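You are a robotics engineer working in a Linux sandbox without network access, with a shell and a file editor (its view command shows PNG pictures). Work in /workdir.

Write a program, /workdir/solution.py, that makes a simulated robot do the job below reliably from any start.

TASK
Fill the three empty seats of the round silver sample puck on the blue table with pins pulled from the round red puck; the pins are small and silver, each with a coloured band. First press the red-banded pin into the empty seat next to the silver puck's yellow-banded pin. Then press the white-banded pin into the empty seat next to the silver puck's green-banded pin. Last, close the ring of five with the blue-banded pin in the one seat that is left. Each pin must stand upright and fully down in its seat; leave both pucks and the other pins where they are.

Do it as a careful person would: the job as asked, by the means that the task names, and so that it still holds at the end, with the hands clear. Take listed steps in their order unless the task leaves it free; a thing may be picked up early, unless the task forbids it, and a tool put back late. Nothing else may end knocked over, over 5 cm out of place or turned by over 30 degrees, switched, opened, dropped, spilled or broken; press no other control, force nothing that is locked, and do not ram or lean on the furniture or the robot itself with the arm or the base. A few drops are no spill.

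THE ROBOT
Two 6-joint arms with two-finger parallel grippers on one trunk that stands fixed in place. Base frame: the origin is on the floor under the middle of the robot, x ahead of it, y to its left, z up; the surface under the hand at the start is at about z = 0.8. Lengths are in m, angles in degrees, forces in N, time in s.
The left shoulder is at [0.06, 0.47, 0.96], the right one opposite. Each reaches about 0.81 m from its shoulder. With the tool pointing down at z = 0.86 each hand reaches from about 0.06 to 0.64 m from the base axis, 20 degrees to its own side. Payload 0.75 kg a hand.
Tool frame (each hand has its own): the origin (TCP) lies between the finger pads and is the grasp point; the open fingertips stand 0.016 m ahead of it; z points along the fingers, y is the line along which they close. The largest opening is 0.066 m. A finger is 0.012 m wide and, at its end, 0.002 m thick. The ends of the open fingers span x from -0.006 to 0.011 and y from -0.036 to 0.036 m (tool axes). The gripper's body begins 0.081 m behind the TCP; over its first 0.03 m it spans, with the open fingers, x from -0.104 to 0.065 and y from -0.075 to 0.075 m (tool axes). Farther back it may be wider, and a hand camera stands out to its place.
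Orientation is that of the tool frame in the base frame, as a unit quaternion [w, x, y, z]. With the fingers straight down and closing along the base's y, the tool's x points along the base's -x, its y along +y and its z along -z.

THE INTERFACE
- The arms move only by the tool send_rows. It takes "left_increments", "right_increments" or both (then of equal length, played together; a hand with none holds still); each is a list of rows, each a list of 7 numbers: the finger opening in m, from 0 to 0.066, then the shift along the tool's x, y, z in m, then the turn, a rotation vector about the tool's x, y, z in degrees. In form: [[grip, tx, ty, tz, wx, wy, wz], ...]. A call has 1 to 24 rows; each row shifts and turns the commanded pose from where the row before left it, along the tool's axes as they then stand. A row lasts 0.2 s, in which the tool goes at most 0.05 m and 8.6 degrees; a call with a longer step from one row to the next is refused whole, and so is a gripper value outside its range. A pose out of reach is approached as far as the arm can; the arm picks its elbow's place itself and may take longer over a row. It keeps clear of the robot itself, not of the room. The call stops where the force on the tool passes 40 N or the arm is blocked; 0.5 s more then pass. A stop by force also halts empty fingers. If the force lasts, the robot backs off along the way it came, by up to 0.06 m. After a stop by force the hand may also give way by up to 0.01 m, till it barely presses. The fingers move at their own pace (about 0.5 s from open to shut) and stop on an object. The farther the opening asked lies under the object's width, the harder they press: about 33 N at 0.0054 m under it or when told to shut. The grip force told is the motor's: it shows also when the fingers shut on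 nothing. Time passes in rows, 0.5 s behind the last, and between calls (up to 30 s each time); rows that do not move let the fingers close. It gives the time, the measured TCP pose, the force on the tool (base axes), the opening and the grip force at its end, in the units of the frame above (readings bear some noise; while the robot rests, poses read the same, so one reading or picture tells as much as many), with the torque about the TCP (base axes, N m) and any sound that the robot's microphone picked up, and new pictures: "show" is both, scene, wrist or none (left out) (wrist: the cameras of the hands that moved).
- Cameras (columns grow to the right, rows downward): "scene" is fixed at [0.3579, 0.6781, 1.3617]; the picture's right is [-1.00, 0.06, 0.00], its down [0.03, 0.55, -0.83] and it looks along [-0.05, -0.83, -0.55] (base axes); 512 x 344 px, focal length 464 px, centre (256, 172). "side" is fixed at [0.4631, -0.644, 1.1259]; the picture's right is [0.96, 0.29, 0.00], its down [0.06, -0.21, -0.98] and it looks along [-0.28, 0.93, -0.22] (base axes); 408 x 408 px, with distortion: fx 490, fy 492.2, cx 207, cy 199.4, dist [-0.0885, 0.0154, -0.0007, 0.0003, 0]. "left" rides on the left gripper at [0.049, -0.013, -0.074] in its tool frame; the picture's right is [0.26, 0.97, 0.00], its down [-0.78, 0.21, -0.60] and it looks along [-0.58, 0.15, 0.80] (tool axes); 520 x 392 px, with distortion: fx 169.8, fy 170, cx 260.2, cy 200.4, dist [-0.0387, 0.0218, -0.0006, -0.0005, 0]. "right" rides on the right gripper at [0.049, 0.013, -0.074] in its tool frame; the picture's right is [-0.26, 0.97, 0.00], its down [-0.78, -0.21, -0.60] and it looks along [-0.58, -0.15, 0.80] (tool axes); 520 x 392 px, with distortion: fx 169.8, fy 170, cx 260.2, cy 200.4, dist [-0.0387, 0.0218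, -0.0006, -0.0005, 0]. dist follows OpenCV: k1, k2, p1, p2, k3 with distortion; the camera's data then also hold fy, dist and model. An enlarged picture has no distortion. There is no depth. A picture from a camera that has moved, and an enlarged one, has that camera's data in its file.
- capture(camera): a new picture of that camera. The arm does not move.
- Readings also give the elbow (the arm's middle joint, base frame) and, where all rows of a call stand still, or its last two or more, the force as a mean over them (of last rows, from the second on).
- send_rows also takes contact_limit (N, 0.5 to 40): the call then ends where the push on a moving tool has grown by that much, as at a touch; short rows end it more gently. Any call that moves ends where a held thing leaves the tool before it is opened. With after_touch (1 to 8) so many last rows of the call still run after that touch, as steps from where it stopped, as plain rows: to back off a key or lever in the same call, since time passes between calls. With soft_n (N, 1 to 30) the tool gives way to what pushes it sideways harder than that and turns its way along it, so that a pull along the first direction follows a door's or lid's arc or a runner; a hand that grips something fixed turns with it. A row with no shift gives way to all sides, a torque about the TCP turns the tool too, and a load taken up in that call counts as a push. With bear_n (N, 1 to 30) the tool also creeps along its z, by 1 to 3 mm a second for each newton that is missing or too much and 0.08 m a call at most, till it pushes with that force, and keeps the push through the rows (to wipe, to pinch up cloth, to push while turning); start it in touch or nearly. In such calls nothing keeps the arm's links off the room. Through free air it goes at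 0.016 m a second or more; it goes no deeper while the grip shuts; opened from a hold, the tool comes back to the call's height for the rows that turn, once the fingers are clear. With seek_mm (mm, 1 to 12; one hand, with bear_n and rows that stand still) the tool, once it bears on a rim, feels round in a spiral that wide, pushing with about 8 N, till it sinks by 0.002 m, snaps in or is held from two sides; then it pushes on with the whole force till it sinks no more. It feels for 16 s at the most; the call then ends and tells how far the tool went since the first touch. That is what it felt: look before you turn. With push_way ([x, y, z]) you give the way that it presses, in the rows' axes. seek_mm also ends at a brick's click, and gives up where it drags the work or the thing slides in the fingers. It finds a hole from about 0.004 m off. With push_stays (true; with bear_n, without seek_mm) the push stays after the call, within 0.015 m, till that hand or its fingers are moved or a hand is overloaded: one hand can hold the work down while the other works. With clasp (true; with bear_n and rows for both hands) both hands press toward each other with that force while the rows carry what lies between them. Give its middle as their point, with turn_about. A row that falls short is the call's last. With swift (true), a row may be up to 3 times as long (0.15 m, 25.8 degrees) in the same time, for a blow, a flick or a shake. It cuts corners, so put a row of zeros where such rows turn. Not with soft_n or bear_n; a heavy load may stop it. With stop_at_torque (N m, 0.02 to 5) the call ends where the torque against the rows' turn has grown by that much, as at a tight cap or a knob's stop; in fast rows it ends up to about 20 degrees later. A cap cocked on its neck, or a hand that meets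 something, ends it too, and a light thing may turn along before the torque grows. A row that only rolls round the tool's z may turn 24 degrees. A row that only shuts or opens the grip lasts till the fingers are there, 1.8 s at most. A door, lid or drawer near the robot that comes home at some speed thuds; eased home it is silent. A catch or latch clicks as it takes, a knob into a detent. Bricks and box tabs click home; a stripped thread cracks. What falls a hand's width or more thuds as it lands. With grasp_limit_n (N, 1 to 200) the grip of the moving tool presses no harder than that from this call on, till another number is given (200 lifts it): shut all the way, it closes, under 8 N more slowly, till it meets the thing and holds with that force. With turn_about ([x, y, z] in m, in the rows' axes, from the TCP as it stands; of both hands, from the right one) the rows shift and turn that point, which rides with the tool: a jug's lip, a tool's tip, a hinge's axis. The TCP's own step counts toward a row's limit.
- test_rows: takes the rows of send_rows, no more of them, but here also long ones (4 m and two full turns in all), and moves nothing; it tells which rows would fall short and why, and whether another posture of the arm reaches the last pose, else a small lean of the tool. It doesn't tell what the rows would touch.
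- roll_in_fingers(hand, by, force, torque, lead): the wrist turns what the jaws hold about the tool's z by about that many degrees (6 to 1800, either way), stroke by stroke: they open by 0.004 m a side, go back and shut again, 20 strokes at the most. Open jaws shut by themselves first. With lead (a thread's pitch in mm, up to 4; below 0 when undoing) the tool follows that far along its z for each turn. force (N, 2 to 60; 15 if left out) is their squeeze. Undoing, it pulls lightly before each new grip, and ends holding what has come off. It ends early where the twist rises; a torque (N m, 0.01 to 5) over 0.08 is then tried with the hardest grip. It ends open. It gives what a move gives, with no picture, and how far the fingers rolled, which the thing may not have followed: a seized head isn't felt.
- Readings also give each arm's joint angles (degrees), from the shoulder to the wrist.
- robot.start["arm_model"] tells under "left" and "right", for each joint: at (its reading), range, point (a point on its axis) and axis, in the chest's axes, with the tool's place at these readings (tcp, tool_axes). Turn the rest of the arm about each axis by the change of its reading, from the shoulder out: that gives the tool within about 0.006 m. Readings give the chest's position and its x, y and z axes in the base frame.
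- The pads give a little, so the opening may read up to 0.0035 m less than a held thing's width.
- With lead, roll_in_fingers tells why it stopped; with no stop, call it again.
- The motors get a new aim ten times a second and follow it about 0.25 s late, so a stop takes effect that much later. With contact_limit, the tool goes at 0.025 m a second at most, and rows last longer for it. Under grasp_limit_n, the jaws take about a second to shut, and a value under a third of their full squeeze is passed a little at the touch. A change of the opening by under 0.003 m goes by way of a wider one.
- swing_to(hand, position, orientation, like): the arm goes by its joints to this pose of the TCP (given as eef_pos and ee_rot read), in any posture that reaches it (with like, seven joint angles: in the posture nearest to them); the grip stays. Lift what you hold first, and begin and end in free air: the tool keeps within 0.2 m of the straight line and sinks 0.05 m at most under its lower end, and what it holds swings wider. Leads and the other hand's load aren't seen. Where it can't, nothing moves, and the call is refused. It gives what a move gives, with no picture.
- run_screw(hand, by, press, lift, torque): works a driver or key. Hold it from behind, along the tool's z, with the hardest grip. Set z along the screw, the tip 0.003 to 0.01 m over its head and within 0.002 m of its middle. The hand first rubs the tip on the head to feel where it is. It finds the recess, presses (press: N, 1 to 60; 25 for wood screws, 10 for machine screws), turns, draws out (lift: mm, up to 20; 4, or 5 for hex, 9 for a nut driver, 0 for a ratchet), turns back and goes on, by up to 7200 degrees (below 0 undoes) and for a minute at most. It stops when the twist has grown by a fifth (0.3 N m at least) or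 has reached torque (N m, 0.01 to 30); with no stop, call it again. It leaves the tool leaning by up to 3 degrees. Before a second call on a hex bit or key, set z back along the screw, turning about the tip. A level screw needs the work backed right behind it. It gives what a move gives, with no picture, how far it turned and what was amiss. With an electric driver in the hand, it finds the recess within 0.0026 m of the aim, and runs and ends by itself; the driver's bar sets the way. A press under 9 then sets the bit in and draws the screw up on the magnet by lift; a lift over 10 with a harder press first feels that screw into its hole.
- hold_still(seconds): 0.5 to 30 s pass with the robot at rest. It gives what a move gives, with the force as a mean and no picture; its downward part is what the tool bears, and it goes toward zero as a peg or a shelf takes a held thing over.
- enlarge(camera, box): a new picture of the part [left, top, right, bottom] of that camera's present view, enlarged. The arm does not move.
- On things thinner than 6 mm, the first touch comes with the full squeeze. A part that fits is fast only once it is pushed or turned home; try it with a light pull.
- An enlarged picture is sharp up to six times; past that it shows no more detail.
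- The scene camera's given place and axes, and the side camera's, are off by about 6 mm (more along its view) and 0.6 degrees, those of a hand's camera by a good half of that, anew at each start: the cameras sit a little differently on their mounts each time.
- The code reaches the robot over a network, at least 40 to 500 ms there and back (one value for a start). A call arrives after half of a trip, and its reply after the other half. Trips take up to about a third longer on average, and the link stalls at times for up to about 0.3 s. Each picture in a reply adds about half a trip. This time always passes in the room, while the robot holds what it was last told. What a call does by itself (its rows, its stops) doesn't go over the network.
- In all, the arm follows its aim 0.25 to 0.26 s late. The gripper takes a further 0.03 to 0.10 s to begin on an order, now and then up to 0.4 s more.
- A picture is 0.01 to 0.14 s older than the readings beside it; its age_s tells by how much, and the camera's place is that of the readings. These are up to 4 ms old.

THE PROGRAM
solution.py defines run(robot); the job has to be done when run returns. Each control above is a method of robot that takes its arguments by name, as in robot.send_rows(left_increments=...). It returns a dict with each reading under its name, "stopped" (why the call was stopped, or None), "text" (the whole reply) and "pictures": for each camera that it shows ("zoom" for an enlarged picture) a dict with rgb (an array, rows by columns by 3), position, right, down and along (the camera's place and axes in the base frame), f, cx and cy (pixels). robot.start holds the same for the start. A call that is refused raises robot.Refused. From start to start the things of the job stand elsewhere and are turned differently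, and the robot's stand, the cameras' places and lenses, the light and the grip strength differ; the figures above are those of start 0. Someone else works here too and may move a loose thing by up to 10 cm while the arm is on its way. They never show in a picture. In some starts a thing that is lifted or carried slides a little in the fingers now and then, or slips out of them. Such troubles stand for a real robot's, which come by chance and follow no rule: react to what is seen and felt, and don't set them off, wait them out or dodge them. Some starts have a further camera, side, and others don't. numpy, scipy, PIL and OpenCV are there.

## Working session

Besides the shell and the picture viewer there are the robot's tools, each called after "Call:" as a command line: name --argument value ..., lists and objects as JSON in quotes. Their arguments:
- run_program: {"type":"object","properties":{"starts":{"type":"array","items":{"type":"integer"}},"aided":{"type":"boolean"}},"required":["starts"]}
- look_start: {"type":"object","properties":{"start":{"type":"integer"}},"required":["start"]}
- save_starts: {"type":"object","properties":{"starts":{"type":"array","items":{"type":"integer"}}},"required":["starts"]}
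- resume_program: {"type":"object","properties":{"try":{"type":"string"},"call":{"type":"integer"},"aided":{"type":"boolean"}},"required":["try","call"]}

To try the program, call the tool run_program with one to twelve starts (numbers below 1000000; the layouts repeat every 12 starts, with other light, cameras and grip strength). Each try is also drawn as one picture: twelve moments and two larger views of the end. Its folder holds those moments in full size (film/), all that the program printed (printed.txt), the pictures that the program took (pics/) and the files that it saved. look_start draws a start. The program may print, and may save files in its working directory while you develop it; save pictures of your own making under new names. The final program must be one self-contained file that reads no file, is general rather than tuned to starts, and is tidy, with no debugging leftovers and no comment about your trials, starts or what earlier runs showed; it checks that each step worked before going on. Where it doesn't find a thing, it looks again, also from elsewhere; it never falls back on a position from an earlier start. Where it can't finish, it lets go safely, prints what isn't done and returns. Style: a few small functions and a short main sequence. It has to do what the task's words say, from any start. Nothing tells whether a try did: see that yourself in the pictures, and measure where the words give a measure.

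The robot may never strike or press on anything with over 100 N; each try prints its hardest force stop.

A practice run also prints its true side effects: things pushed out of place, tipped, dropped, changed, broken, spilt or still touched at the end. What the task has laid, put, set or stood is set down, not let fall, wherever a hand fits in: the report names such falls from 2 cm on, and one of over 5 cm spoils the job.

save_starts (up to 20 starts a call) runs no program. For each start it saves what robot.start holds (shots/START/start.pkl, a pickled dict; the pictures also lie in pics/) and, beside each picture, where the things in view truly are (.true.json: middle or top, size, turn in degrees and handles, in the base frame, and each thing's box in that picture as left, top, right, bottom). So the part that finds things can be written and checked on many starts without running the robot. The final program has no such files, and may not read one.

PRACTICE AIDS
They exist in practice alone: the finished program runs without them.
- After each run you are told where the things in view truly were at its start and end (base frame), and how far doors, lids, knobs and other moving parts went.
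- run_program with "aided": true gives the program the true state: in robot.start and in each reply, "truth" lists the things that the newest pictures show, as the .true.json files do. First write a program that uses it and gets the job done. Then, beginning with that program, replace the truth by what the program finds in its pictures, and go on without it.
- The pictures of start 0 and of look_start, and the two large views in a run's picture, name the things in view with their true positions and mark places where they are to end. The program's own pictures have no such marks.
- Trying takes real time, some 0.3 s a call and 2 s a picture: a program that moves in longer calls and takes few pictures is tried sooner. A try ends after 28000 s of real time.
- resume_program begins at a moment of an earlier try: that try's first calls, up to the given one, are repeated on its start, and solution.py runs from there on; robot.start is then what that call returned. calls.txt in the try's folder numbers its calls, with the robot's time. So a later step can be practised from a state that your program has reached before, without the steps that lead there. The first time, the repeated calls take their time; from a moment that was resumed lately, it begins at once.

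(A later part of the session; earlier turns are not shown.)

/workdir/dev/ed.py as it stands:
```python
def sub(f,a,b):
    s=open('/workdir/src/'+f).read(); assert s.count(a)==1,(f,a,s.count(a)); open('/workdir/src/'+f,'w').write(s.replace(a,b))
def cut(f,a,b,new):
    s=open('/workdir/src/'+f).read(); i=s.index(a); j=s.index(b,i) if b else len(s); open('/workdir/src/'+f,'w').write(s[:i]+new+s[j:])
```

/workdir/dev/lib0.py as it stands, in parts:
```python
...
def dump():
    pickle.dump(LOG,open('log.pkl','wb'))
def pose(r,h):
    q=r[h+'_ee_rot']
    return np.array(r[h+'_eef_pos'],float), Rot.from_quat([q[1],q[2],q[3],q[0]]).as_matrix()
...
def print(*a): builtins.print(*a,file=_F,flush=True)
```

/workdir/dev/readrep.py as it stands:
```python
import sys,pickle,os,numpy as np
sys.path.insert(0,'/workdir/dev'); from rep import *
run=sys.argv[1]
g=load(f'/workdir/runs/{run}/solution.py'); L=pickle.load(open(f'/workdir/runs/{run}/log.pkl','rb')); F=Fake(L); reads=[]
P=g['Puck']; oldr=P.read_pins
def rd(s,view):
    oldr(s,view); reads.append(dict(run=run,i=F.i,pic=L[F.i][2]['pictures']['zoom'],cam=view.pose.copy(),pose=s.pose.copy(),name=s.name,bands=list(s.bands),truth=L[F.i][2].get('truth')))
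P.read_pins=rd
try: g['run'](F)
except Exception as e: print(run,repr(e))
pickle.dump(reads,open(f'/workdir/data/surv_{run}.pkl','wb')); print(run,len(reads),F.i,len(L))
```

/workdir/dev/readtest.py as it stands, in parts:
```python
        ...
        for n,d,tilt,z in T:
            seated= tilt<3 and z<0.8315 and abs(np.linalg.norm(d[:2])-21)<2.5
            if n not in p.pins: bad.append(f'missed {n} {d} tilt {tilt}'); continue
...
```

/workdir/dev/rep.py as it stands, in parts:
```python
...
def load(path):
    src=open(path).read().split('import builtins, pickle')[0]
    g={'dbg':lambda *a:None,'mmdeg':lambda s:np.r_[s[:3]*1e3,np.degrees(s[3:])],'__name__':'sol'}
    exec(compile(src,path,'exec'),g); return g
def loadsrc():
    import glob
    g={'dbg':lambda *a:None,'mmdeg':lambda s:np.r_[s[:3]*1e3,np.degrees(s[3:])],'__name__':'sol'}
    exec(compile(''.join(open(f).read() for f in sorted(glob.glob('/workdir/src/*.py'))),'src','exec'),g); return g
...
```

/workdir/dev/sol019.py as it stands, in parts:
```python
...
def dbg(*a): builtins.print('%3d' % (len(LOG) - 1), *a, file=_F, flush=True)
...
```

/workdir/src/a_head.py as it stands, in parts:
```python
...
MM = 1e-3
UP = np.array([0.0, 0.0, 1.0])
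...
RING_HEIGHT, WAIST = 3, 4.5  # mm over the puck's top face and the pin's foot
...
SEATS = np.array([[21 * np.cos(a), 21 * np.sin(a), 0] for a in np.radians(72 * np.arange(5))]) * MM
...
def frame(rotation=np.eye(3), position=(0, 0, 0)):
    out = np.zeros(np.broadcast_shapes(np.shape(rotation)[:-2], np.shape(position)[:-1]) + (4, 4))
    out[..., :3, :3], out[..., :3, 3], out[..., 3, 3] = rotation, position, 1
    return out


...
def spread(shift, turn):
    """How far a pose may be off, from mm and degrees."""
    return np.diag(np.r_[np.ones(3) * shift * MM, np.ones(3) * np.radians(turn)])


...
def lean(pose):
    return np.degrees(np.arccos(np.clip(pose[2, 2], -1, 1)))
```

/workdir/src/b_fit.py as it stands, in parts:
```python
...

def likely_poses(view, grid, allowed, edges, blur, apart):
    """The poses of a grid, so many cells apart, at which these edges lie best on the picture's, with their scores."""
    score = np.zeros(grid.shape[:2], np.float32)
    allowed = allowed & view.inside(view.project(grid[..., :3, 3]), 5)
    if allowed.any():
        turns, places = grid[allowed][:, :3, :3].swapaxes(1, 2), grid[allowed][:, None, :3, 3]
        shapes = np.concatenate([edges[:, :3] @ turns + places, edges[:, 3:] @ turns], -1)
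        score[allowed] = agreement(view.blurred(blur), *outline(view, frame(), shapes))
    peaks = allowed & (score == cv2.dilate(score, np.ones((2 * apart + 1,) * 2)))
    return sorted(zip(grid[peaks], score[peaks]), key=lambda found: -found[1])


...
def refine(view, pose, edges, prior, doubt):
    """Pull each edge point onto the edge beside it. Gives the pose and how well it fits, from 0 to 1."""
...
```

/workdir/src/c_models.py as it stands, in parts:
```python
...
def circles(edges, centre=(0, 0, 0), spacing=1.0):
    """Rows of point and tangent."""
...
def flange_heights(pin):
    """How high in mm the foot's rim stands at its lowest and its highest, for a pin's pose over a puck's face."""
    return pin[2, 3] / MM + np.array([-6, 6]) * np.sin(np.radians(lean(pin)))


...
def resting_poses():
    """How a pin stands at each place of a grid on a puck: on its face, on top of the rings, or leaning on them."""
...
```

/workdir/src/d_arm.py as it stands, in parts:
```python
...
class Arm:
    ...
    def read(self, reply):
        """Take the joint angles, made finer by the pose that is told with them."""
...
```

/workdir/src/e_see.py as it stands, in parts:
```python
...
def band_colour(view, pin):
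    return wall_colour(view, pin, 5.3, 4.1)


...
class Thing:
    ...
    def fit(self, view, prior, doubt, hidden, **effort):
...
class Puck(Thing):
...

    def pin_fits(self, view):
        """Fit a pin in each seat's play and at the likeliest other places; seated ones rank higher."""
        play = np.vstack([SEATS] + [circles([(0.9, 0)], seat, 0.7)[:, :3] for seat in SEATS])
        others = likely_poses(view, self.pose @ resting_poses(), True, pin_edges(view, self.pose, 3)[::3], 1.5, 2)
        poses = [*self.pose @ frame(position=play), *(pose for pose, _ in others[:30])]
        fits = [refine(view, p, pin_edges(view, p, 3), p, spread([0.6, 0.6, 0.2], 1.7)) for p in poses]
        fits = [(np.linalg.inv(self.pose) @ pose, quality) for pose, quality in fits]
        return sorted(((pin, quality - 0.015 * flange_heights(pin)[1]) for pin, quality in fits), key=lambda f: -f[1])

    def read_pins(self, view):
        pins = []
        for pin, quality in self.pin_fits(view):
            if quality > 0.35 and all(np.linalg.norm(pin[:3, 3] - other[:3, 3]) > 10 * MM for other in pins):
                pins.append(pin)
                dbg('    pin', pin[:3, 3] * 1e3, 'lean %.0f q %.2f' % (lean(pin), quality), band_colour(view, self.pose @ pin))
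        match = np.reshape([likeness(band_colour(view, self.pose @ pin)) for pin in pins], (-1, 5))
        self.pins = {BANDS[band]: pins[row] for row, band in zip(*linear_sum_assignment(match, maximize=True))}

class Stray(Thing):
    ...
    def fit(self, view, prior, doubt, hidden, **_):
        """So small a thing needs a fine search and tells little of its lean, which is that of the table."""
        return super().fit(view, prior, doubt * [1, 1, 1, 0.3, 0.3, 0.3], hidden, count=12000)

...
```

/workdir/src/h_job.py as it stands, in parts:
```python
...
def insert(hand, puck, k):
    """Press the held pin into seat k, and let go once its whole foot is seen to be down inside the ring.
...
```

```bash
cd /workdir; cat > dev/readshow.py <<'E'
import sys,pickle,numpy as np,cv2
sys.path.insert(0,'/workdir/dev'); from rep import *
np.set_printoptions(precision=1,suppress=True,linewidth=200)
g=loadsrc(); P=g['Puck']; V=g['View']; ims=[]
for a in sys.argv[1:]:
    f,i=a.split(':')
    r=[r for r in pickle.load(open(f,'rb')) if r['i']==int(i)][0]
    v=V(r['pic']); v.pose=r['cam']; p=P('silver'); p.pose=r['pose']
    fits=p.pin_fits(v); im=cv2.resize(r['pic']['rgb'],None,fx=1.5,fy=1.5,interpolation=cv2.INTER_CUBIC); shown=[]
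    print(a)
    for pin,q in fits:
        if q>0.24 and all(np.linalg.norm(pin[:3,3]-o[:3,3])>0.0015 for o in shown):
            first=all(np.linalg.norm(pin[:3,3]-o[:3,3])>0.01 for o in shown)
            shown.append(pin); print('  ',pin[:3,3]*1e3,'axis',np.degrees(pin[:2,2]),'q %.2f'%q,'*' if first else '',g['band_colour'](v,p.pose@pin))
            if first:
                for u in g['outline'](v,p.pose@pin,g['pin_edges'](v,p.pose@pin,3))[0][::2]: cv2.circle(im,tuple(((u+.5)*1.5-.5).round().astype(int).tolist()),0,(255,0,255),-1)
    ims.append(im)
if len(ims)%2: ims.append(ims[0]*0)
cv2.imwrite('/tmp/m.png',np.vstack([np.hstack(ims[k:k+2]) for k in range(0,len(ims),2)])[...,::-1])
E
python3 dev/readshow.py data/surv_029_start73.pkl:159 runs/031_start99/shots.pkl:116 runs/031_start99/shots.pkl:119 runs/031_start99/shots.pkl:122; ls data | grep surv
```

```text
data/surv_029_start73.pkl:159
   [20.9  0.1  0. ] axis [ 0.3 -0.3] q 0.59 * [18.6 55.6 26.4]
   [-16.5  12.5   0. ] axis [0.  0.3] q 0.55 * [127.8  40.9  33.9]
   [ 6.6 19.9 -0. ] axis [-0.3  0.9] q 0.51 * [88.6 65.2 12. ]
   [17.7  0.6  3.1] axis [0.  0.3] q 0.47  [23.4 52.8 29.6]
   [-18.2  12.7  -0. ] axis [0.1 0.7] q 0.38  [158.8 147.7 136.6]
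   [-0.5  9.9  2. ] axis [-10.4 -15.3] q 0.34 * [103.9  95.8  87.9]
   [ 1.9 20.4  3. ] axis [-0.8 -0. ] q 0.26  [75.2 67.2 54.5]
   [-24.1  11.4   3. ] axis [1.3 0.8] q 0.26  [86.4 81.7 79.5]
   [-21.   13.3   3. ] axis [ 1.4 -0.8] q 0.24  [65.7 59.1 53.8]
runs/031_start99/shots.pkl:116
   [21.   0.1 -0. ] axis [ 0.1 -0.5] q 0.56 * [138.4 114.   30.2]
   [  6.6 -20.    0. ] axis [-0.2  0.1] q 0.48 * [ 49.8 110.7  69.3]
   [18.1 -3.   3. ] axis [-0.8 -0.8] q 0.41  [208.1 210.2 203.1]
   [16.2 -4.6  3. ] axis [0.6 0.1] q 0.31  [119.1 124.1 129. ]
   [  3.8 -22.6   3. ] axis [0.3 0.4] q 0.31  [95.5 96.  93.8]
   [-14.3  14.8   2.7] axis [-18.  -15.1] q 0.27 * [156.5 160.4 184.2]
runs/031_start99/shots.pkl:119
   [21.   0.1 -0. ] axis [ 0.4 -0.3] q 0.61 * [127.9 104.9  28. ]
   [  6.6 -20.    0. ] axis [-0.2 -0.1] q 0.50 * [38.5 95.4 56.5]
   [16.8 -2.4  3. ] axis [-0.1 -0.4] q 0.37  [162.8 164.2 158.3]
   [  2.8 -21.5   3.1] axis [-0.1 -0.3] q 0.28  [153.8 154.5 148.1]
   [15.2 -3.4  3. ] axis [0.2 0. ] q 0.25  [120.2 126.8 134.7]
runs/031_start99/shots.pkl:122
   [21.1  0.1 -0.1] axis [-0.2 -0.3] q 0.60 * [156.5 132.3  34.6]
   [  6.5 -20.    0. ] axis [-0.2  0.1] q 0.52 * [ 57.3 122.   77.6]
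   [18.9 -3.5  3. ] axis [-0.6 -0.9] q 0.43  [216.8 220.9 216.2]
   [  3.9 -22.6   3. ] axis [ 0.7 -0.1] q 0.29  [91.3 92.2 88.8]
   [-14.8  15.6   2.8] axis [-13.8 -20. ] q 0.27 * [142.5 146.2 148. ]
surv_029_start72.pkl
surv_029_start73.pkl
surv_029_start74.pkl
surv_029_start75.pkl
surv_029_start76.pkl
surv_029_start77.pkl
surv_029_start78.pkl
```

View /tmp/m.png

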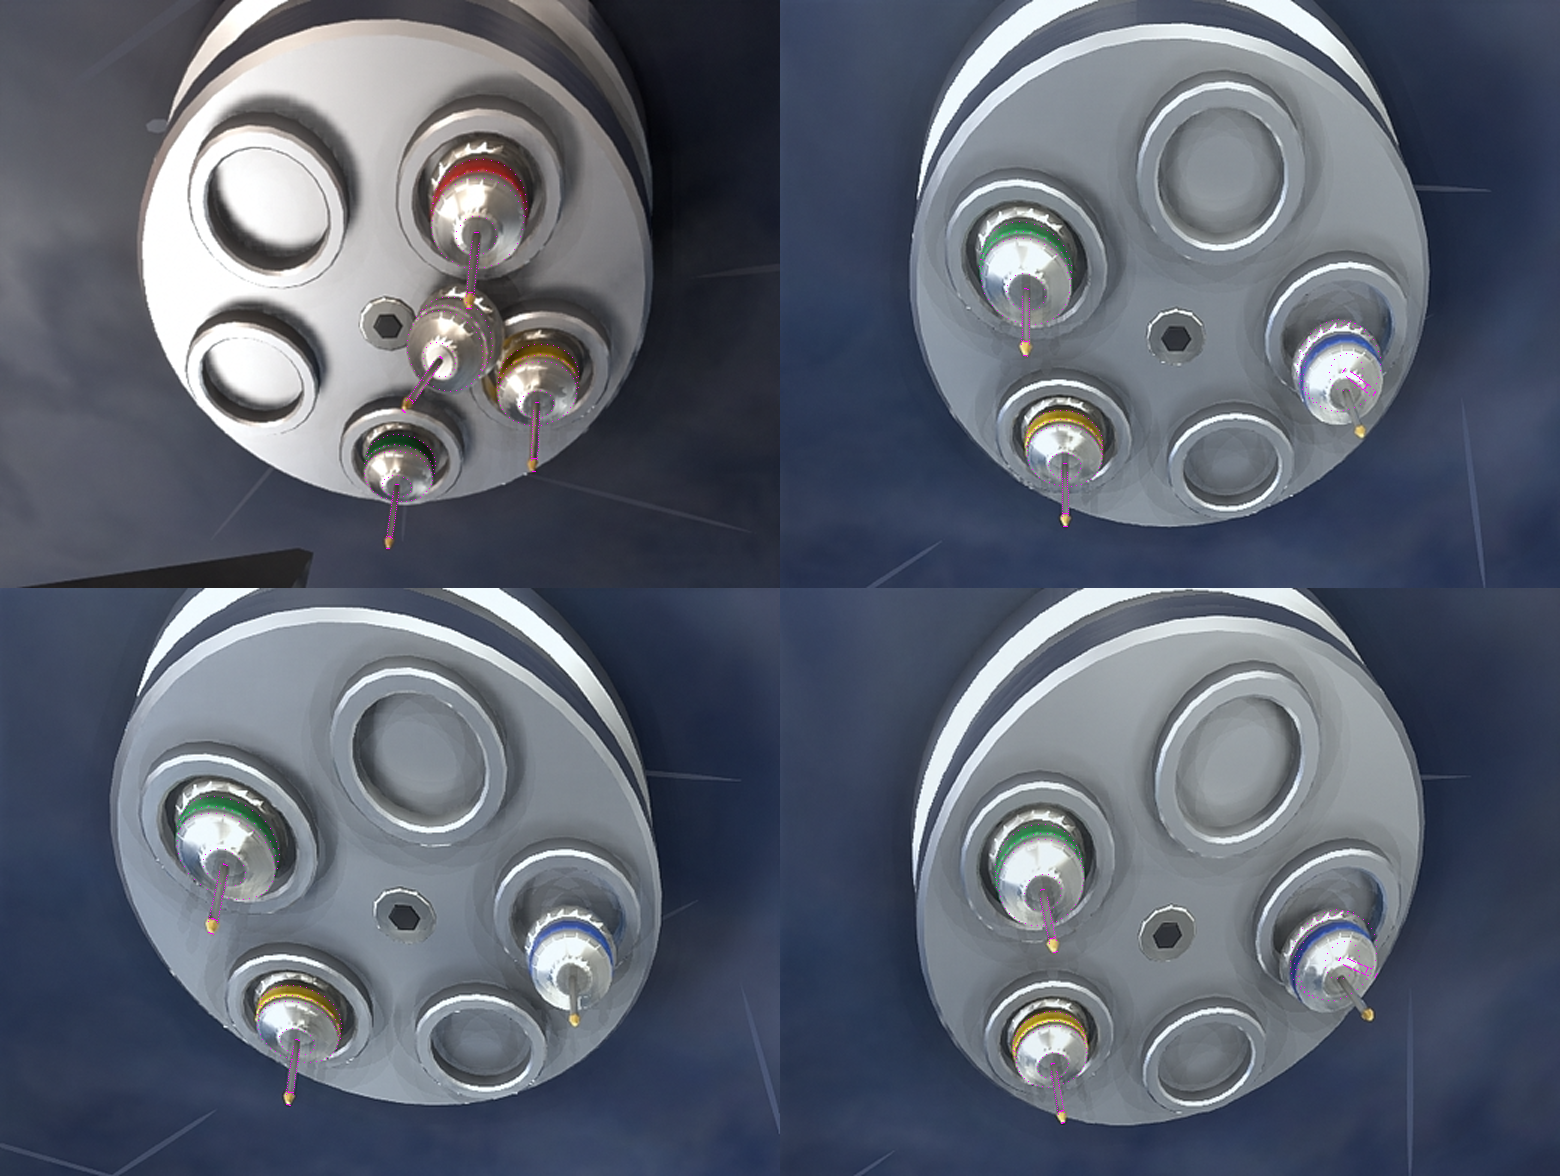

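```bash
cd /workdir; kill -- -$(cat /tmp/bash_jobs.1000/96b99822622f/pid); sleep 1
python3 - <<'E'
s=open('/workdir/dev/readrep.py').read()
s=s.replace("pic=L[F.i][2]['pictures']['zoom']","pic=[L[j][2]['pictures']['zoom'] for j in (F.i,F.i-1) if 'zoom' in L[j][2]['pictures'] and np.array_equal(L[j][2]['pictures']['zoom']['rgb'],view.rgb)][0]")
open('/workdir/dev/readrep.py','w').write(s)
import pickle,glob,numpy as np
for f in glob.glob('/workdir/data/surv_*.pkl'):
    R=pickle.load(open(f,'rb')); L=pickle.load(open(f'/workdir/runs/{R[0]["run"]}/log.pkl','rb')); n=0
    for r in R:
        i=r['i']
        if L[i-1][0]==L[i-2][0]=='enlarge': r['pic']=L[i-1][2]['pictures']['zoom']; n+=1
    pickle.dump(R,open(f,'wb')); print(f,len(R),n)
E
export OMP_NUM_THREADS=1 OPENBLAS_NUM_THREADS=1; (python3 dev/readrep.py 030_start84 & python3 dev/readrep.py 030_start86; wait)
```

```text
/workdir/data/surv_029_start78.pkl 10 3
/workdir/data/surv_029_start77.pkl 10 3
/workdir/data/surv_029_start72.pkl 10 3
/workdir/data/surv_029_start75.pkl 10 3
/workdir/data/surv_029_start73.pkl 11 3
/workdir/data/surv_029_start74.pkl 10 3
/workdir/data/surv_029_start76.pkl 10 3
Looking again: the pin is not in the fingers.
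Not done, as the red-banded pin is not found standing. Pins not seen seated: red, white, blue.
030_start84 8 103 104
030_start86 14 221 222
```

```bash
cd /workdir; export OMP_NUM_THREADS=1 OPENBLAS_NUM_THREADS=1; cat > /tmp/e2.py <<'E'
import sys; sys.path.insert(0,'/workdir/dev')
from ed import *
cut('e_see.py','    def pin_fits','        match =','''    def pin_fits(self, view):
        """Fit a pin all over the play of each seat, and at the likeliest of all other places."""
        model = partial(pin_edges, view, lowest=3)
        play = np.vstack([SEATS] + [circles([(0.9, 0)], seat, 0.7)[:, :3] for seat in SEATS])
        fits = [refine(view, p, model(p), p, spread([0.6, 0.6, 0.2], 1.7)) for p in self.pose @ frame(position=play)]
        for pose, _ in likely_poses(view, self.pose @ resting_poses(), True, model(self.pose)[::3], 1.5, 2)[:24]:
            fits.append(fit(view, pose, model, spread([0.8, 0.8, 0.2], [6, 6, 0.1]), count=900))
        return [(np.linalg.inv(self.pose) @ pose, quality) for pose, quality in fits]

    def read_pins(self, view):
        """Of fits that overlap the best counts, and in doubt the lowest."""
        pins = []
        for pin, quality in sorted(self.pin_fits(view), key=lambda f: 0.015 * flange_heights(f[0])[1] - f[1]):
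            if quality > 0.35 and all(np.linalg.norm(pin[:3, 3] - other[:3, 3]) > 10 * MM for other in pins):
                pins.append(pin)
                dbg('    pin', pin[:3, 3] * 1e3, 'lean %.0f q %.2f' % (lean(pin), quality), band_colour(view, self.pose @ pin))
''')
E
python3 /tmp/e2.py; sed -i 's/    fits=p.pin_fits(v); im/    fits=sorted(p.pin_fits(v),key=lambda f:0.015*g["flange_heights"](f[0])[1]-f[1]); im/' dev/readshow.py
time python3 dev/readshow.py data/surv_029_start73.pkl:159 runs/031_start99/shots.pkl:116 runs/031_start99/shots.pkl:119 runs/031_start99/shots.pkl:122 data/surv_030_start84.pkl:47 data/surv_030_start84.pkl:50 data/surv_030_start86.pkl:156 data/surv_030_start86.pkl:159
```

```text
data/surv_029_start73.pkl:159
   [20.9  0.1  0. ] axis [ 0.3 -0.3] q 0.60 * [18.6 55.6 26.4]
   [-16.5  12.5   0. ] axis [0.  0.3] q 0.55 * [127.8  40.9  33.9]
   [ 6.6 19.9 -0. ] axis [-0.3  0.9] q 0.51 * [88.6 65.2 12. ]
   [18.1  0.5  3.1] axis [-1.3  0.4] q 0.55  [19.1 56.1 28.3]
   [-0.3  9.8  2. ] axis [-12.  -14.4] q 0.44 * [102.1  94.3  87.8]
   [-19.   12.7   3.2] axis [1.1 0.9] q 0.43  [100.2  56.1  52.6]
   [-18.2  12.7  -0. ] axis [0.1 0.7] q 0.38  [158.8 147.7 136.6]
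   [ 2.1 19.7  3.1] axis [10.3  2.7] q 0.43  [82.2 64.2 27.1]
   [-21.2  12.7   3.2] axis [12.8  0.5] q 0.30  [185.6 181.5 169.4]
runs/031_start99/shots.pkl:116
   [21.   0.1 -0. ] axis [ 0.1 -0.5] q 0.57 * [138.4 114.   30.2]
   [  6.6 -20.    0. ] axis [-0.2  0.1] q 0.48 * [ 49.8 110.7  69.3]
   [18.3 -2.9  3. ] axis [-1.8 -1.4] q 0.47  [222.9 227.1 221.6]
   [  5.1 -21.3   3.2] axis [-0.4 -0. ] q 0.46  [ 58.2 102.8  72. ]
   [  4.3 -22.7   3.2] axis [6.3 8.7] q 0.41  [ 72.  100.9  79.8]
   [-17.2  11.3   2.1] axis [ 7.8 16.1] q 0.29 * [162.8 165.8 161.8]
   [-16.5  15.7   2.7] axis [  7.2 -20.8] q 0.29  [128.2 131.2 130.8]
   [-13.5  15.2   2.8] axis [-19.  -16.4] q 0.29  [176.8 182.7 182.9]
   [-21.9 -20.5   2.6] axis [ -2.8 -22.2] q 0.27 * [144.4 150.2 152.4]
runs/031_start99/shots.pkl:119
   [21.   0.1 -0. ] axis [ 0.4 -0.3] q 0.61 * [127.9 104.9  28. ]
   [  6.6 -20.    0. ] axis [-0.2 -0.1] q 0.50 * [38.6 95.1 56.4]
   [18.1 -1.8  3.2] axis [1.1 0.8] q 0.50  [94.6 80.4 44.6]
   [16.5 -2.6  3.2] axis [12.4  7.1] q 0.47  [117.6 100.6  46.5]
   [  4.4 -20.9   3.2] axis [-0.  -0.2] q 0.45  [42.7 93.8 59.1]
   [  2.5 -21.1   3.4] axis [11.5  2. ] q 0.42  [51.7 81.5 60.8]
   [-17.6  11.4   2. ] axis [11.3 15.4] q 0.28 * [146.9 150.1 150.6]
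   [-15.4  16.4   2.7] axis [ -4.7 -24.4] q 0.29  [129.7 133.7 132.2]
   [-13.5  14.7   2.9] axis [-22.9  -9.8] q 0.29  [172.1 177.3 181. ]
runs/031_start99/shots.pkl:122
   [21.1  0.1 -0.1] axis [-0.2 -0.3] q 0.60 * [156.5 132.3  34.6]
   [  6.5 -20.    0. ] axis [-0.2  0.1] q 0.52 * [ 57.3 122.   77.6]
   [19.6 -2.5  3.1] axis [0.4 0.5] q 0.53  [133.9 117.1  58. ]
   [  5.7 -21.4   3.2] axis [-2.4 -5. ] q 0.46  [ 88.5 102.7  94.1]
   [-14.6  16.2   2.9] axis [ -6.2 -16.4] q 0.45 * [ 98.8 105.4 129.2]
data/surv_030_start84.pkl:47
   [  6.6 -20.    0. ] axis [0.4 0.3] q 0.63 * [41.3 83.5 47.4]
   [21.  0.  0.] axis [0.4 0.2] q 0.58 * [112.2  82.6  19.8]
   [  4.2 -19.4   3.1] axis [0.3 0.3] q 0.60  [45.  75.9 46.3]
   [ 8.5 19.4  2.1] axis [-16.7   7.9] q 0.57 * [118.4  54.8  52.4]
   [15.9 -0.3  3. ] axis [7.7 1.6] q 0.52  [192.2 183.  175.6]
   [  2.6 -18.3   3.1] axis [11.6 -5.2] q 0.51  [57.5 68.5 54.5]
   [  1.1 -19.2   3.1] axis [14.4 -1. ] q 0.37  [197.2 182.  170. ]
   [ 6.8 19.8  0. ] axis [-0.1 -0.4] q 0.26  [89.5 82.3 77.9]
   [ 2.  15.8  3. ] axis [-6.6 -8.6] q 0.26  [85.5 81.5 82.5]
data/surv_030_start84.pkl:50
   [21.1  0.2  0. ] axis [-0.2 -0.6] q 0.57 * [100.5  73.6  15.9]
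   [  6.4 -19.9   0.1] axis [ 0.5 -0.3] q 0.57 * [35.4 62.  37.9]
   [  4.5 -18.6   3.1] axis [0.1 0. ] q 0.55  [38.2 58.  37.7]
   [18.3  0.8  3.1] axis [0.8 0. ] q 0.54  [93.3 73.4 36. ]
   [ 9.5 18.8  2.3] axis [-24.2  12.3] q 0.42 * [148.6  95.9  85.4]
   [16.2  2.1  3.1] axis [ 7.2 -4.6] q 0.38  [145.9 135.1 126.1]
   [  2.1 -16.6   3.2] axis [ 13.1 -10.7] q 0.31  [60.3 58.4 51.9]
   [ 5.2 23.3  2.8] axis [  3.3 -22.8] q 0.26  [58.6 55.6 54.4]
data/surv_030_start86.pkl:156
   [-16.5  12.4  -0. ] axis [-0.1 -0.1] q 0.68 * [221.6 209.9 191.2]
   [21.9  0.3  0.1] axis [-0.4  0.7] q 0.67 * [182.2  51.4  40.2]
   [  6.3 -20.    0. ] axis [ 0.1 -0.1] q 0.66 * [215.4 168.6  32.7]
   [19.  -1.6  3.1] axis [-1.3 -0.1] q 0.67  [184.5  52.7  41.8]
   [-16.8 -12.4  -0. ] axis [0.1 0.1] q 0.59 * [ 54.7 144.9  74.6]
   [  3.9 -21.5   3.1] axis [-0.9 -0.2] q 0.60  [215.7 169.1  43. ]
   [-18.5   9.7   3.1] axis [-0.3 -0.6] q 0.58  [216.8 203.8 185.9]
   [-18.5 -14.    3.1] axis [-1.  -0.5] q 0.52  [ 56.7 141.6  74.7]
   [ 8.1 22.   2.4] axis [-15.3 -19.7] q 0.51 * [ 88.8  88.  104.5]
   [ 6.5 19.7 -0. ] axis [ 0.  -1.6] q 0.41  [196.9 183.1 171.7]
   [20.4 -0.5  0. ] axis [0.1 0.1] q 0.39  [99.7 88.  79.5]
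   [ 3.9 17.3  3.1] axis [-0.8 -3.6] q 0.37  [163.2 149.9 133. ]
   [-19.3   7.7   3.2] axis [4.2 9.1] q 0.35  [116.3 103.3  88.5]
   [-21.5 -16.8   3.2] axis [14.2  9.4] q 0.33  [224.1 215.  200.4]
   [15.9 -3.9  3.2] axis [11.3  9.1] q 0.32  [106.1  88.7  79. ]
   [ 2.1 16.5  3.1] axis [8.1 0.9] q 0.27  [141.3 129.3 117. ]
   [ 0.5 14.4  3.3] axis [12.9  8.1] q 0.28  [95.1 87.2 78.8]
data/surv_030_start86.pkl:159
   [22.   0.3  0.1] axis [-0.8  0.5] q 0.69 * [195.2  55.8  44.3]
   [  6.3 -20.    0.1] axis [ 0.3 -0.6] q 0.64 * [225.6 170.7  28.7]
   [-16.7 -12.4   0.1] axis [-0.4 -0.5] q 0.63 * [ 55.6 156.2  78.1]
   [18.5 -1.1  3.2] axis [-1.5  0.2] q 0.66  [194.6  57.   46.3]
   [-16.5  12.2   0. ] axis [-0.1 -0.4] q 0.58 * [252.9 244.  221.4]
   [ 7.9 21.9  2.4] axis [-12.4 -17.5] q 0.64 * [ 81.3  86.4 116.7]
   [  3.5 -20.7   3.1] axis [-1.4 -1. ] q 0.60  [227.6 174.1  33.2]
   [-19.1 -13.4   3.1] axis [-0.9 -0.7] q 0.54  [ 58.2 148.8  76.9]
   [-19.1  10.4   3.1] axis [-0.4 -1. ] q 0.46  [248.8 239.9 218.1]
   [20.4 -0.2  0. ] axis [0.3 0.4] q 0.41  [108.3  94.4  84.7]
   [ 7.5 20.6  0.1] axis [ 0.7 -1.4] q 0.36  [ 85.2  85.  106.4]
   [ 6.  19.6  0. ] axis [ 1.  -1.1] q 0.31  [224.2 221.9 217.5]
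   [-20.5   9.5   3.3] axis [10.1  6.7] q 0.36  [253.  244.8 222.9]
   [ 3.6 18.8  3.1] axis [ 6.  -5.5] q 0.33  [122.  116.6 120.7]
   [-21.2 -15.    3.3] axis [12.2  7.5] q 0.32  [ 66.4 118.4  73.1]
   [-0.6 16.4  3.3] axis [14.9  0.4] q 0.29  [109.3 100.4  92.8]
   [-6.6 13.6  2.8] axis [23.8  9.2] q 0.25  [132.2 123.2 116.2]
   [-7.4 15.4  2.9] axis [27.5  3. ] q 0.25  [132.  123.3 116.4]
real	1m8.870s
user	1m4.916s
sys	0m4.589s
```

View /tmp/m.png

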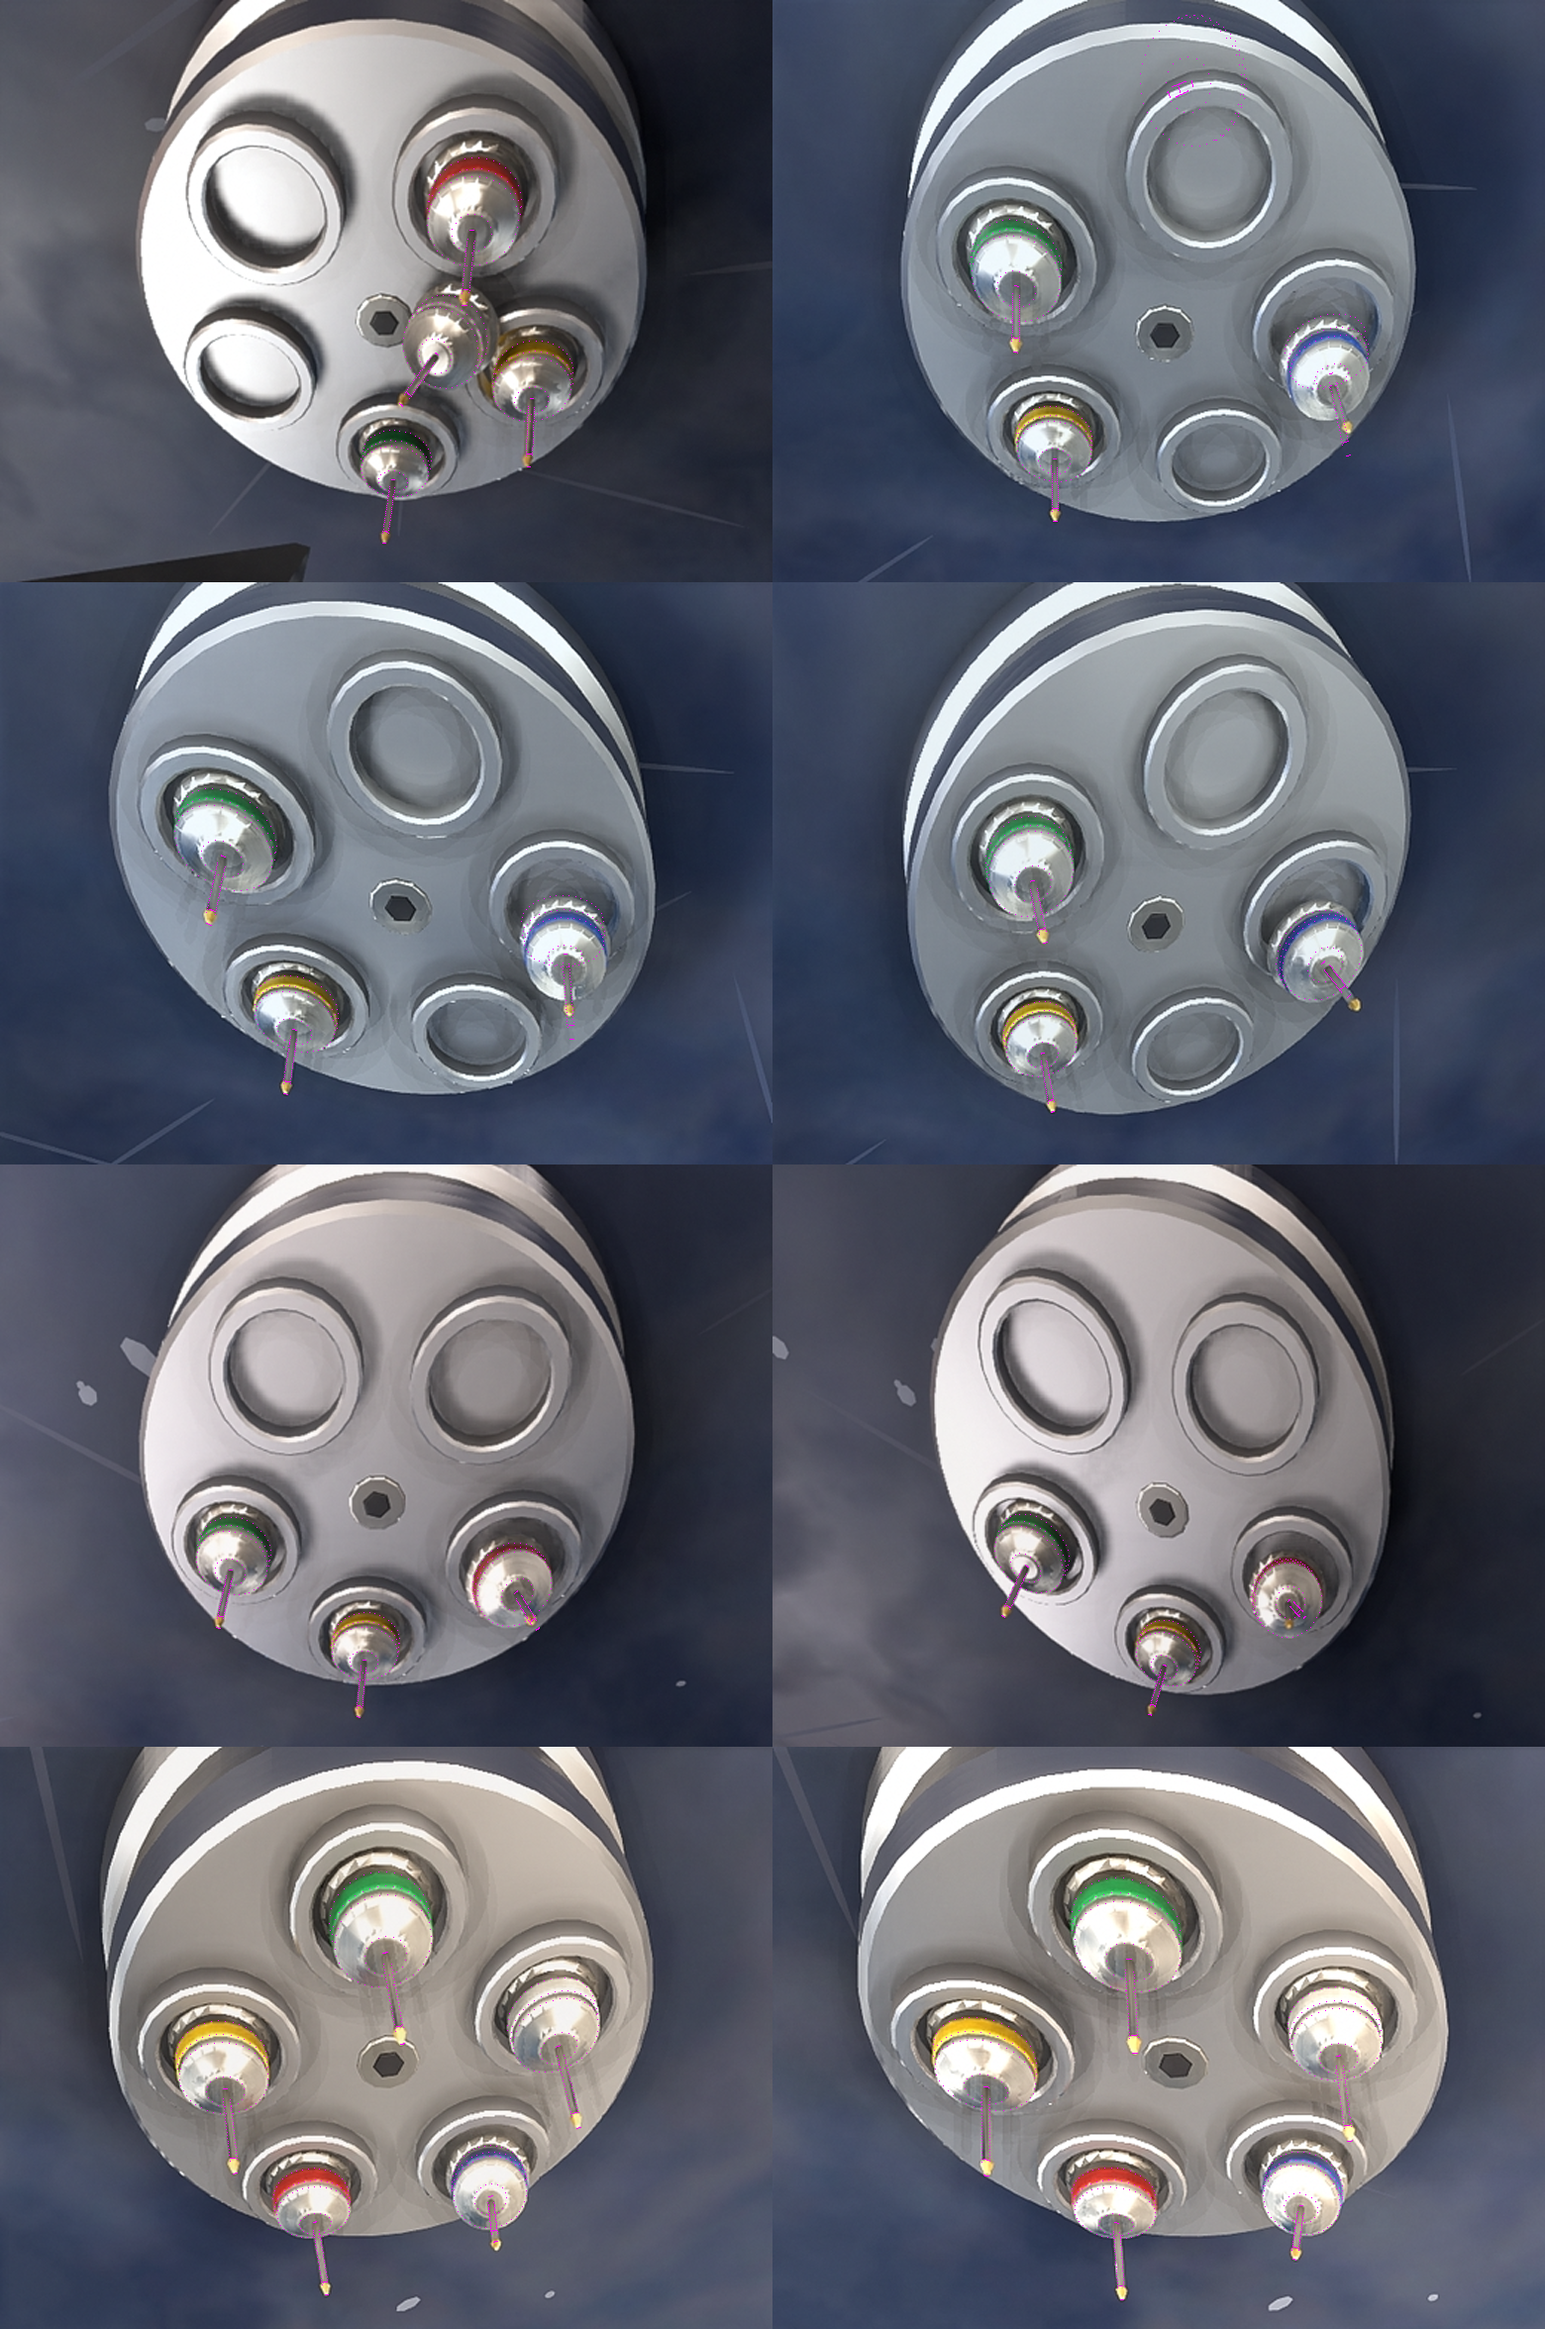

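```bash
cd /workdir; export OMP_NUM_THREADS=1 OPENBLAS_NUM_THREADS=1; cat > /tmp/e3.py <<'E'
import sys; sys.path.insert(0,'/workdir/dev')
from ed import *
cut('e_see.py','    def pin_fits','        match =','''    def pin_fits(self, view):
        """Fit a pin all over the play of each seat, then at the likeliest places beside the plainly seated ones."""
        model = partial(pin_edges, view, lowest=3)
        play = np.vstack([SEATS] + [circles([(0.9, 0)], seat, 0.7)[:, :3] for seat in SEATS])
        fits = [refine(view, p, model(p), p, spread([0.6, 0.6, 0.2], 1.7)) for p in self.pose @ frame(position=play)]
        grid = self.pose @ resting_poses()
        free = np.all([apart(grid, pose) for pose, quality in fits if quality > 0.5], 0)
        about_waist = spread([0.7, 0.7, 0.2], [8, 8, 0.1])
        about_waist[:3] += np.cross(WAIST * MM * UP, about_waist[3:].T).T
        for pose, _ in likely_poses(view, grid, free, model(self.pose)[::3], 1.5, 2)[:14]:
            fits.append(fit(view, pose, model, about_waist))
        return [(np.linalg.inv(self.pose) @ pose, quality) for pose, quality in fits]

    def read_pins(self, view):
        """Of fits that overlap the best counts, and in doubt the lowest."""
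        pins = []
        for pin, quality in sorted(self.pin_fits(view), key=lambda f: abs(flange_heights(f[0])) @ [0.035, 0.01] - f[1]):
            if quality > 0.36 and all(apart(pin, other) for other in pins):
                pins.append(pin)
                dbg('    pin', pin[:3, 3] * 1e3, 'lean %.0f q %.2f' % (lean(pin), quality), band_colour(view, self.pose @ pin))
''')
sub('c_models.py','''@cache
''','''def apart(pin, other):
    """Whether there is room for pins at both poses."""
    return np.linalg.norm(pin[..., :3, 3] - other[:3, 3], axis=-1) > 10 * MM


@cache
''')
sub('b_fit.py','blur, apart):','blur, cells):')
sub('b_fit.py','2 * apart + 1','2 * cells + 1')
E
python3 /tmp/e3.py; sed -i 's/key=lambda f:0.015\*g\["flange_heights"\](f\[0\])\[1\]-f\[1\]/key=lambda f:abs(g["flange_heights"](f[0]))@[.035,.01]-f[1]/' dev/readshow.py
sed -i "s/seated= tilt<3 /seated= tilt<4 /" dev/readtest.py
(python3 dev/readtest.py runs/031_start*/shots.pkl > /tmp/r1.txt & python3 dev/readtest.py data/surv_*.pkl > /tmp/r2.txt; wait); grep -v "^031" /tmp/r1.txt | cut -c1-110; cat /tmp/r2.txt
```

```text
     white true [-13.  17.  12.] tilt 0 est [-12.8  17.8  11.9] lean 1 q 0.45
     white true [-13.  17.  12.] tilt 0 est [-12.8  17.9  11. ] lean 23 q 0.45
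     missed white [-13.  17.  22.] tilt 0
     white true [-13.  17.  12.] tilt 0 est [-12.7  17.8  12. ] lean 0 q 0.54 
     blue true [ 8. 19. 12.] tilt 0 est [ 8.7 19.1 11.8] lean 1 q 0.58
     white true [-13.  17.  12.] tilt 0 est [-13.1  17.7  11.6] lean 7 q 0.39 
     blue true [ 8. 19. 12.] tilt 0 est [ 8.8 19.1 11.6] lean 2 q 0.56
     white true [-13.  17.  12.] tilt 0 est [-12.7  18.1  11.8] lean 1 q 0.53 
     blue true [ 8. 19. 12.] tilt 0 est [ 8.7 19.3 11.8] lean 1 q 0.62
     blue true [-17. -17.  12.] tilt 0 est [-18.4 -16.4  10.8] lean 2 q 0.51
     blue true [-17. -17.  12.] tilt 0 est [-18.5 -16.4  10.8] lean 6 q 0.51
     blue true [-17. -17.  12.] tilt 0 est [-18.6 -16.3  10.7] lean 7 q 0.56
     missed blue [ 16. -14.  16.] tilt 108
     missed blue [ 16. -14.  16.] tilt 108
     missed blue [ 16. -14.  16.] tilt 108 
     FALSE white [  3.5 -14.8   3.1] q 0.47
     missed red [19. -4. 15.] tilt 99
     missed red [19. -4. 15.] tilt 99
     missed red [19. -4. 15.] tilt 99
     WRONG red true [19. -4.  5.] tilt 99 est [ 15.7 -10.3  11.2] lean 27 q 0.40
     missed red [19. -4. 15.] tilt 99
     missed red [19. -4. 15.] tilt 99
     missed red [19. -4. 15.] tilt 99 
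     missed blue [ 3. -2. 19.] tilt 1
     missed red [19. -4. 15.] tilt 99 
     blue true [ 3. -2.  9.] tilt 1 est [ 3.8 -1.3  9.1] lean 1 q 0.62
     missed red [19. -4. 15.] tilt 99 
     blue true [ 3. -2.  9.] tilt 1 est [ 2.9 -2.  10.6] lean 1 q 0.52
     red true [-10.  13.  12.] tilt 0 est [-10.7  13.1  11.6] lean 1 q 0.66
     red true [-10.  13.  12.] tilt 0 est [-10.8  13.1  11.6] lean 1 q 0.52
     red true [-10.  13.  12.] tilt 0 est [-10.5  13.2  11.7] lean 0 q 0.64
     red true [-10.  13.  12.] tilt 0 est [-10.7  13.1  11.6] lean 1 q 0.63
     missed red [-10.  13.  22.] tilt 0
     FALSE white [-3.2 19.1  3.2] q 0.39 
     red true [-10.  13.  12.] tilt 0 est [-10.6  13.2  11.7] lean 0 q 0.61
     red true [-10.  13.  12.] tilt 0 est [-10.7  13.1  11.7] lean 0 q 0.65
     missed red [-10.  13.  22.] tilt 0 
     FALSE white [-14.    7.7   3. ] q 0.42
     FALSE white [-3.1 19.   3.2] q 0.40 
     red true [-10.  13.  12.] tilt 0 est [-10.6  13.2  11.7] lean 0 q 0.66
     blue true [-2. 13. 12.] tilt 0 est [-1.1 13.6 11.7] lean 1 q 0.66
     blue true [-2. 13. 12.] tilt 0 est [-1.1 13.5 11.7] lean 1 q 0.64
     blue true [-2. 13. 12.] tilt 0 est [-1.2 13.6 11.8] lean 1 q 0.59
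     missed blue [-9. 19. 22.] tilt 11
     missed blue [-9. 19. 22.] tilt 11 
     FALSE white [-16.2  13.5   2.2] q 0.40
     missed blue [-9. 19. 22.] tilt 11
90 min q [0.39, 0.39, 0.4, 0.4, 0.4, 0.41, 0.42, 0.43] max rest [0.3, 0.31, 0.32, 0.33, 0.33, 0.33, 0.33, 0.36
surv_029_start72.pkl 165 silver 7.3s minq 0.36 rest 0.20 
     FALSE blue [-2.5 15.6  2.9] q 0.36
surv_029_start73.pkl 159 silver 5.2s minq 0.38 rest 0.19 
     white true [ 1.  8. 11.] tilt 20 est [0.3 9.  9.9] lean 22 q 0.38
surv_029_start77.pkl 59 red 5.0s minq 0.51 rest 0.19 
     WRONG white true [-20.  -6.   9.] tilt 0 est [-20.8  -5.1  10.1] lean 19 q 0.54
surv_029_start79.pkl 38 silver 5.0s minq 0.60 rest 0.14 
     missed green [21. -4. 19.] tilt 0 
     WRONG yellow true [10. 18.  9.] tilt 0 est [19.6 -1.6 11. ] lean 1 q 0.60 
     FALSE white [ 6.8 20.2 -0.1] q 0.65
surv_029_start79.pkl 92 silver 1.9s minq 0.56 rest 0.29 
     missed red [-14.  14.  19.] tilt 0 
     missed green [21. -4. 19.] tilt 0 
     missed yellow [10. 18. 19.] tilt 0 
     FALSE white [20.8 -0.3 -0. ] q 0.56
surv_029_start79.pkl 121 silver 4.3s minq 0.37 rest 0.32 
     WRONG white true [  2. -21.   9.] tilt 0 est [-0.7 12.1 11.2] lean 20 q 0.37 
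     FALSE blue [  5.8 -20.1   0.1] q 0.57
surv_029_start79.pkl 151 silver 4.1s minq 0.55 rest 0.14 
     missed red [-15.  14.  19.] tilt 0 
     WRONG white true [  2. -21.   9.] tilt 0 est [19.5 -1.9 11.2] lean 1 q 0.68 
     missed green [20. -4. 19.] tilt 0
surv_030_start84.pkl 47 silver 5.0s minq 0.53 rest 0.25 
     red true [12. 18. 11.] tilt 21 est [12.4 16.5 11.4] lean 22 q 0.53
surv_030_start84.pkl 50 silver 4.9s minq 0.57 rest 0.35 
     missed red [12. 18. 21.] tilt 21
surv_030_start86.pkl 156 silver 5.1s minq 0.59 rest 0.24 
     blue true [ 1. 21. 11.] tilt 22 est [ 1.4 20.3 10.1] lean 22 q 0.62
surv_030_start86.pkl 159 silver 5.0s minq 0.58 rest 0.33 
     blue true [ 1. 21. 11.] tilt 22 est [ 1.4 20.3 10.1] lean 22 q 0.64
surv_030_start86.pkl 162 silver 5.6s minq 0.64 rest 0.30 
     blue true [ 1. 21. 11.] tilt 22 est [ 1.3 20.3 10.2] lean 22 q 0.68
103 min q [0.36, 0.37, 0.38, 0.43, 0.44, 0.44, 0.45, 0.46] max rest [0.34, 0.34, 0.34, 0.35, 0.35, 0.35, 0.35, 0.36]
```

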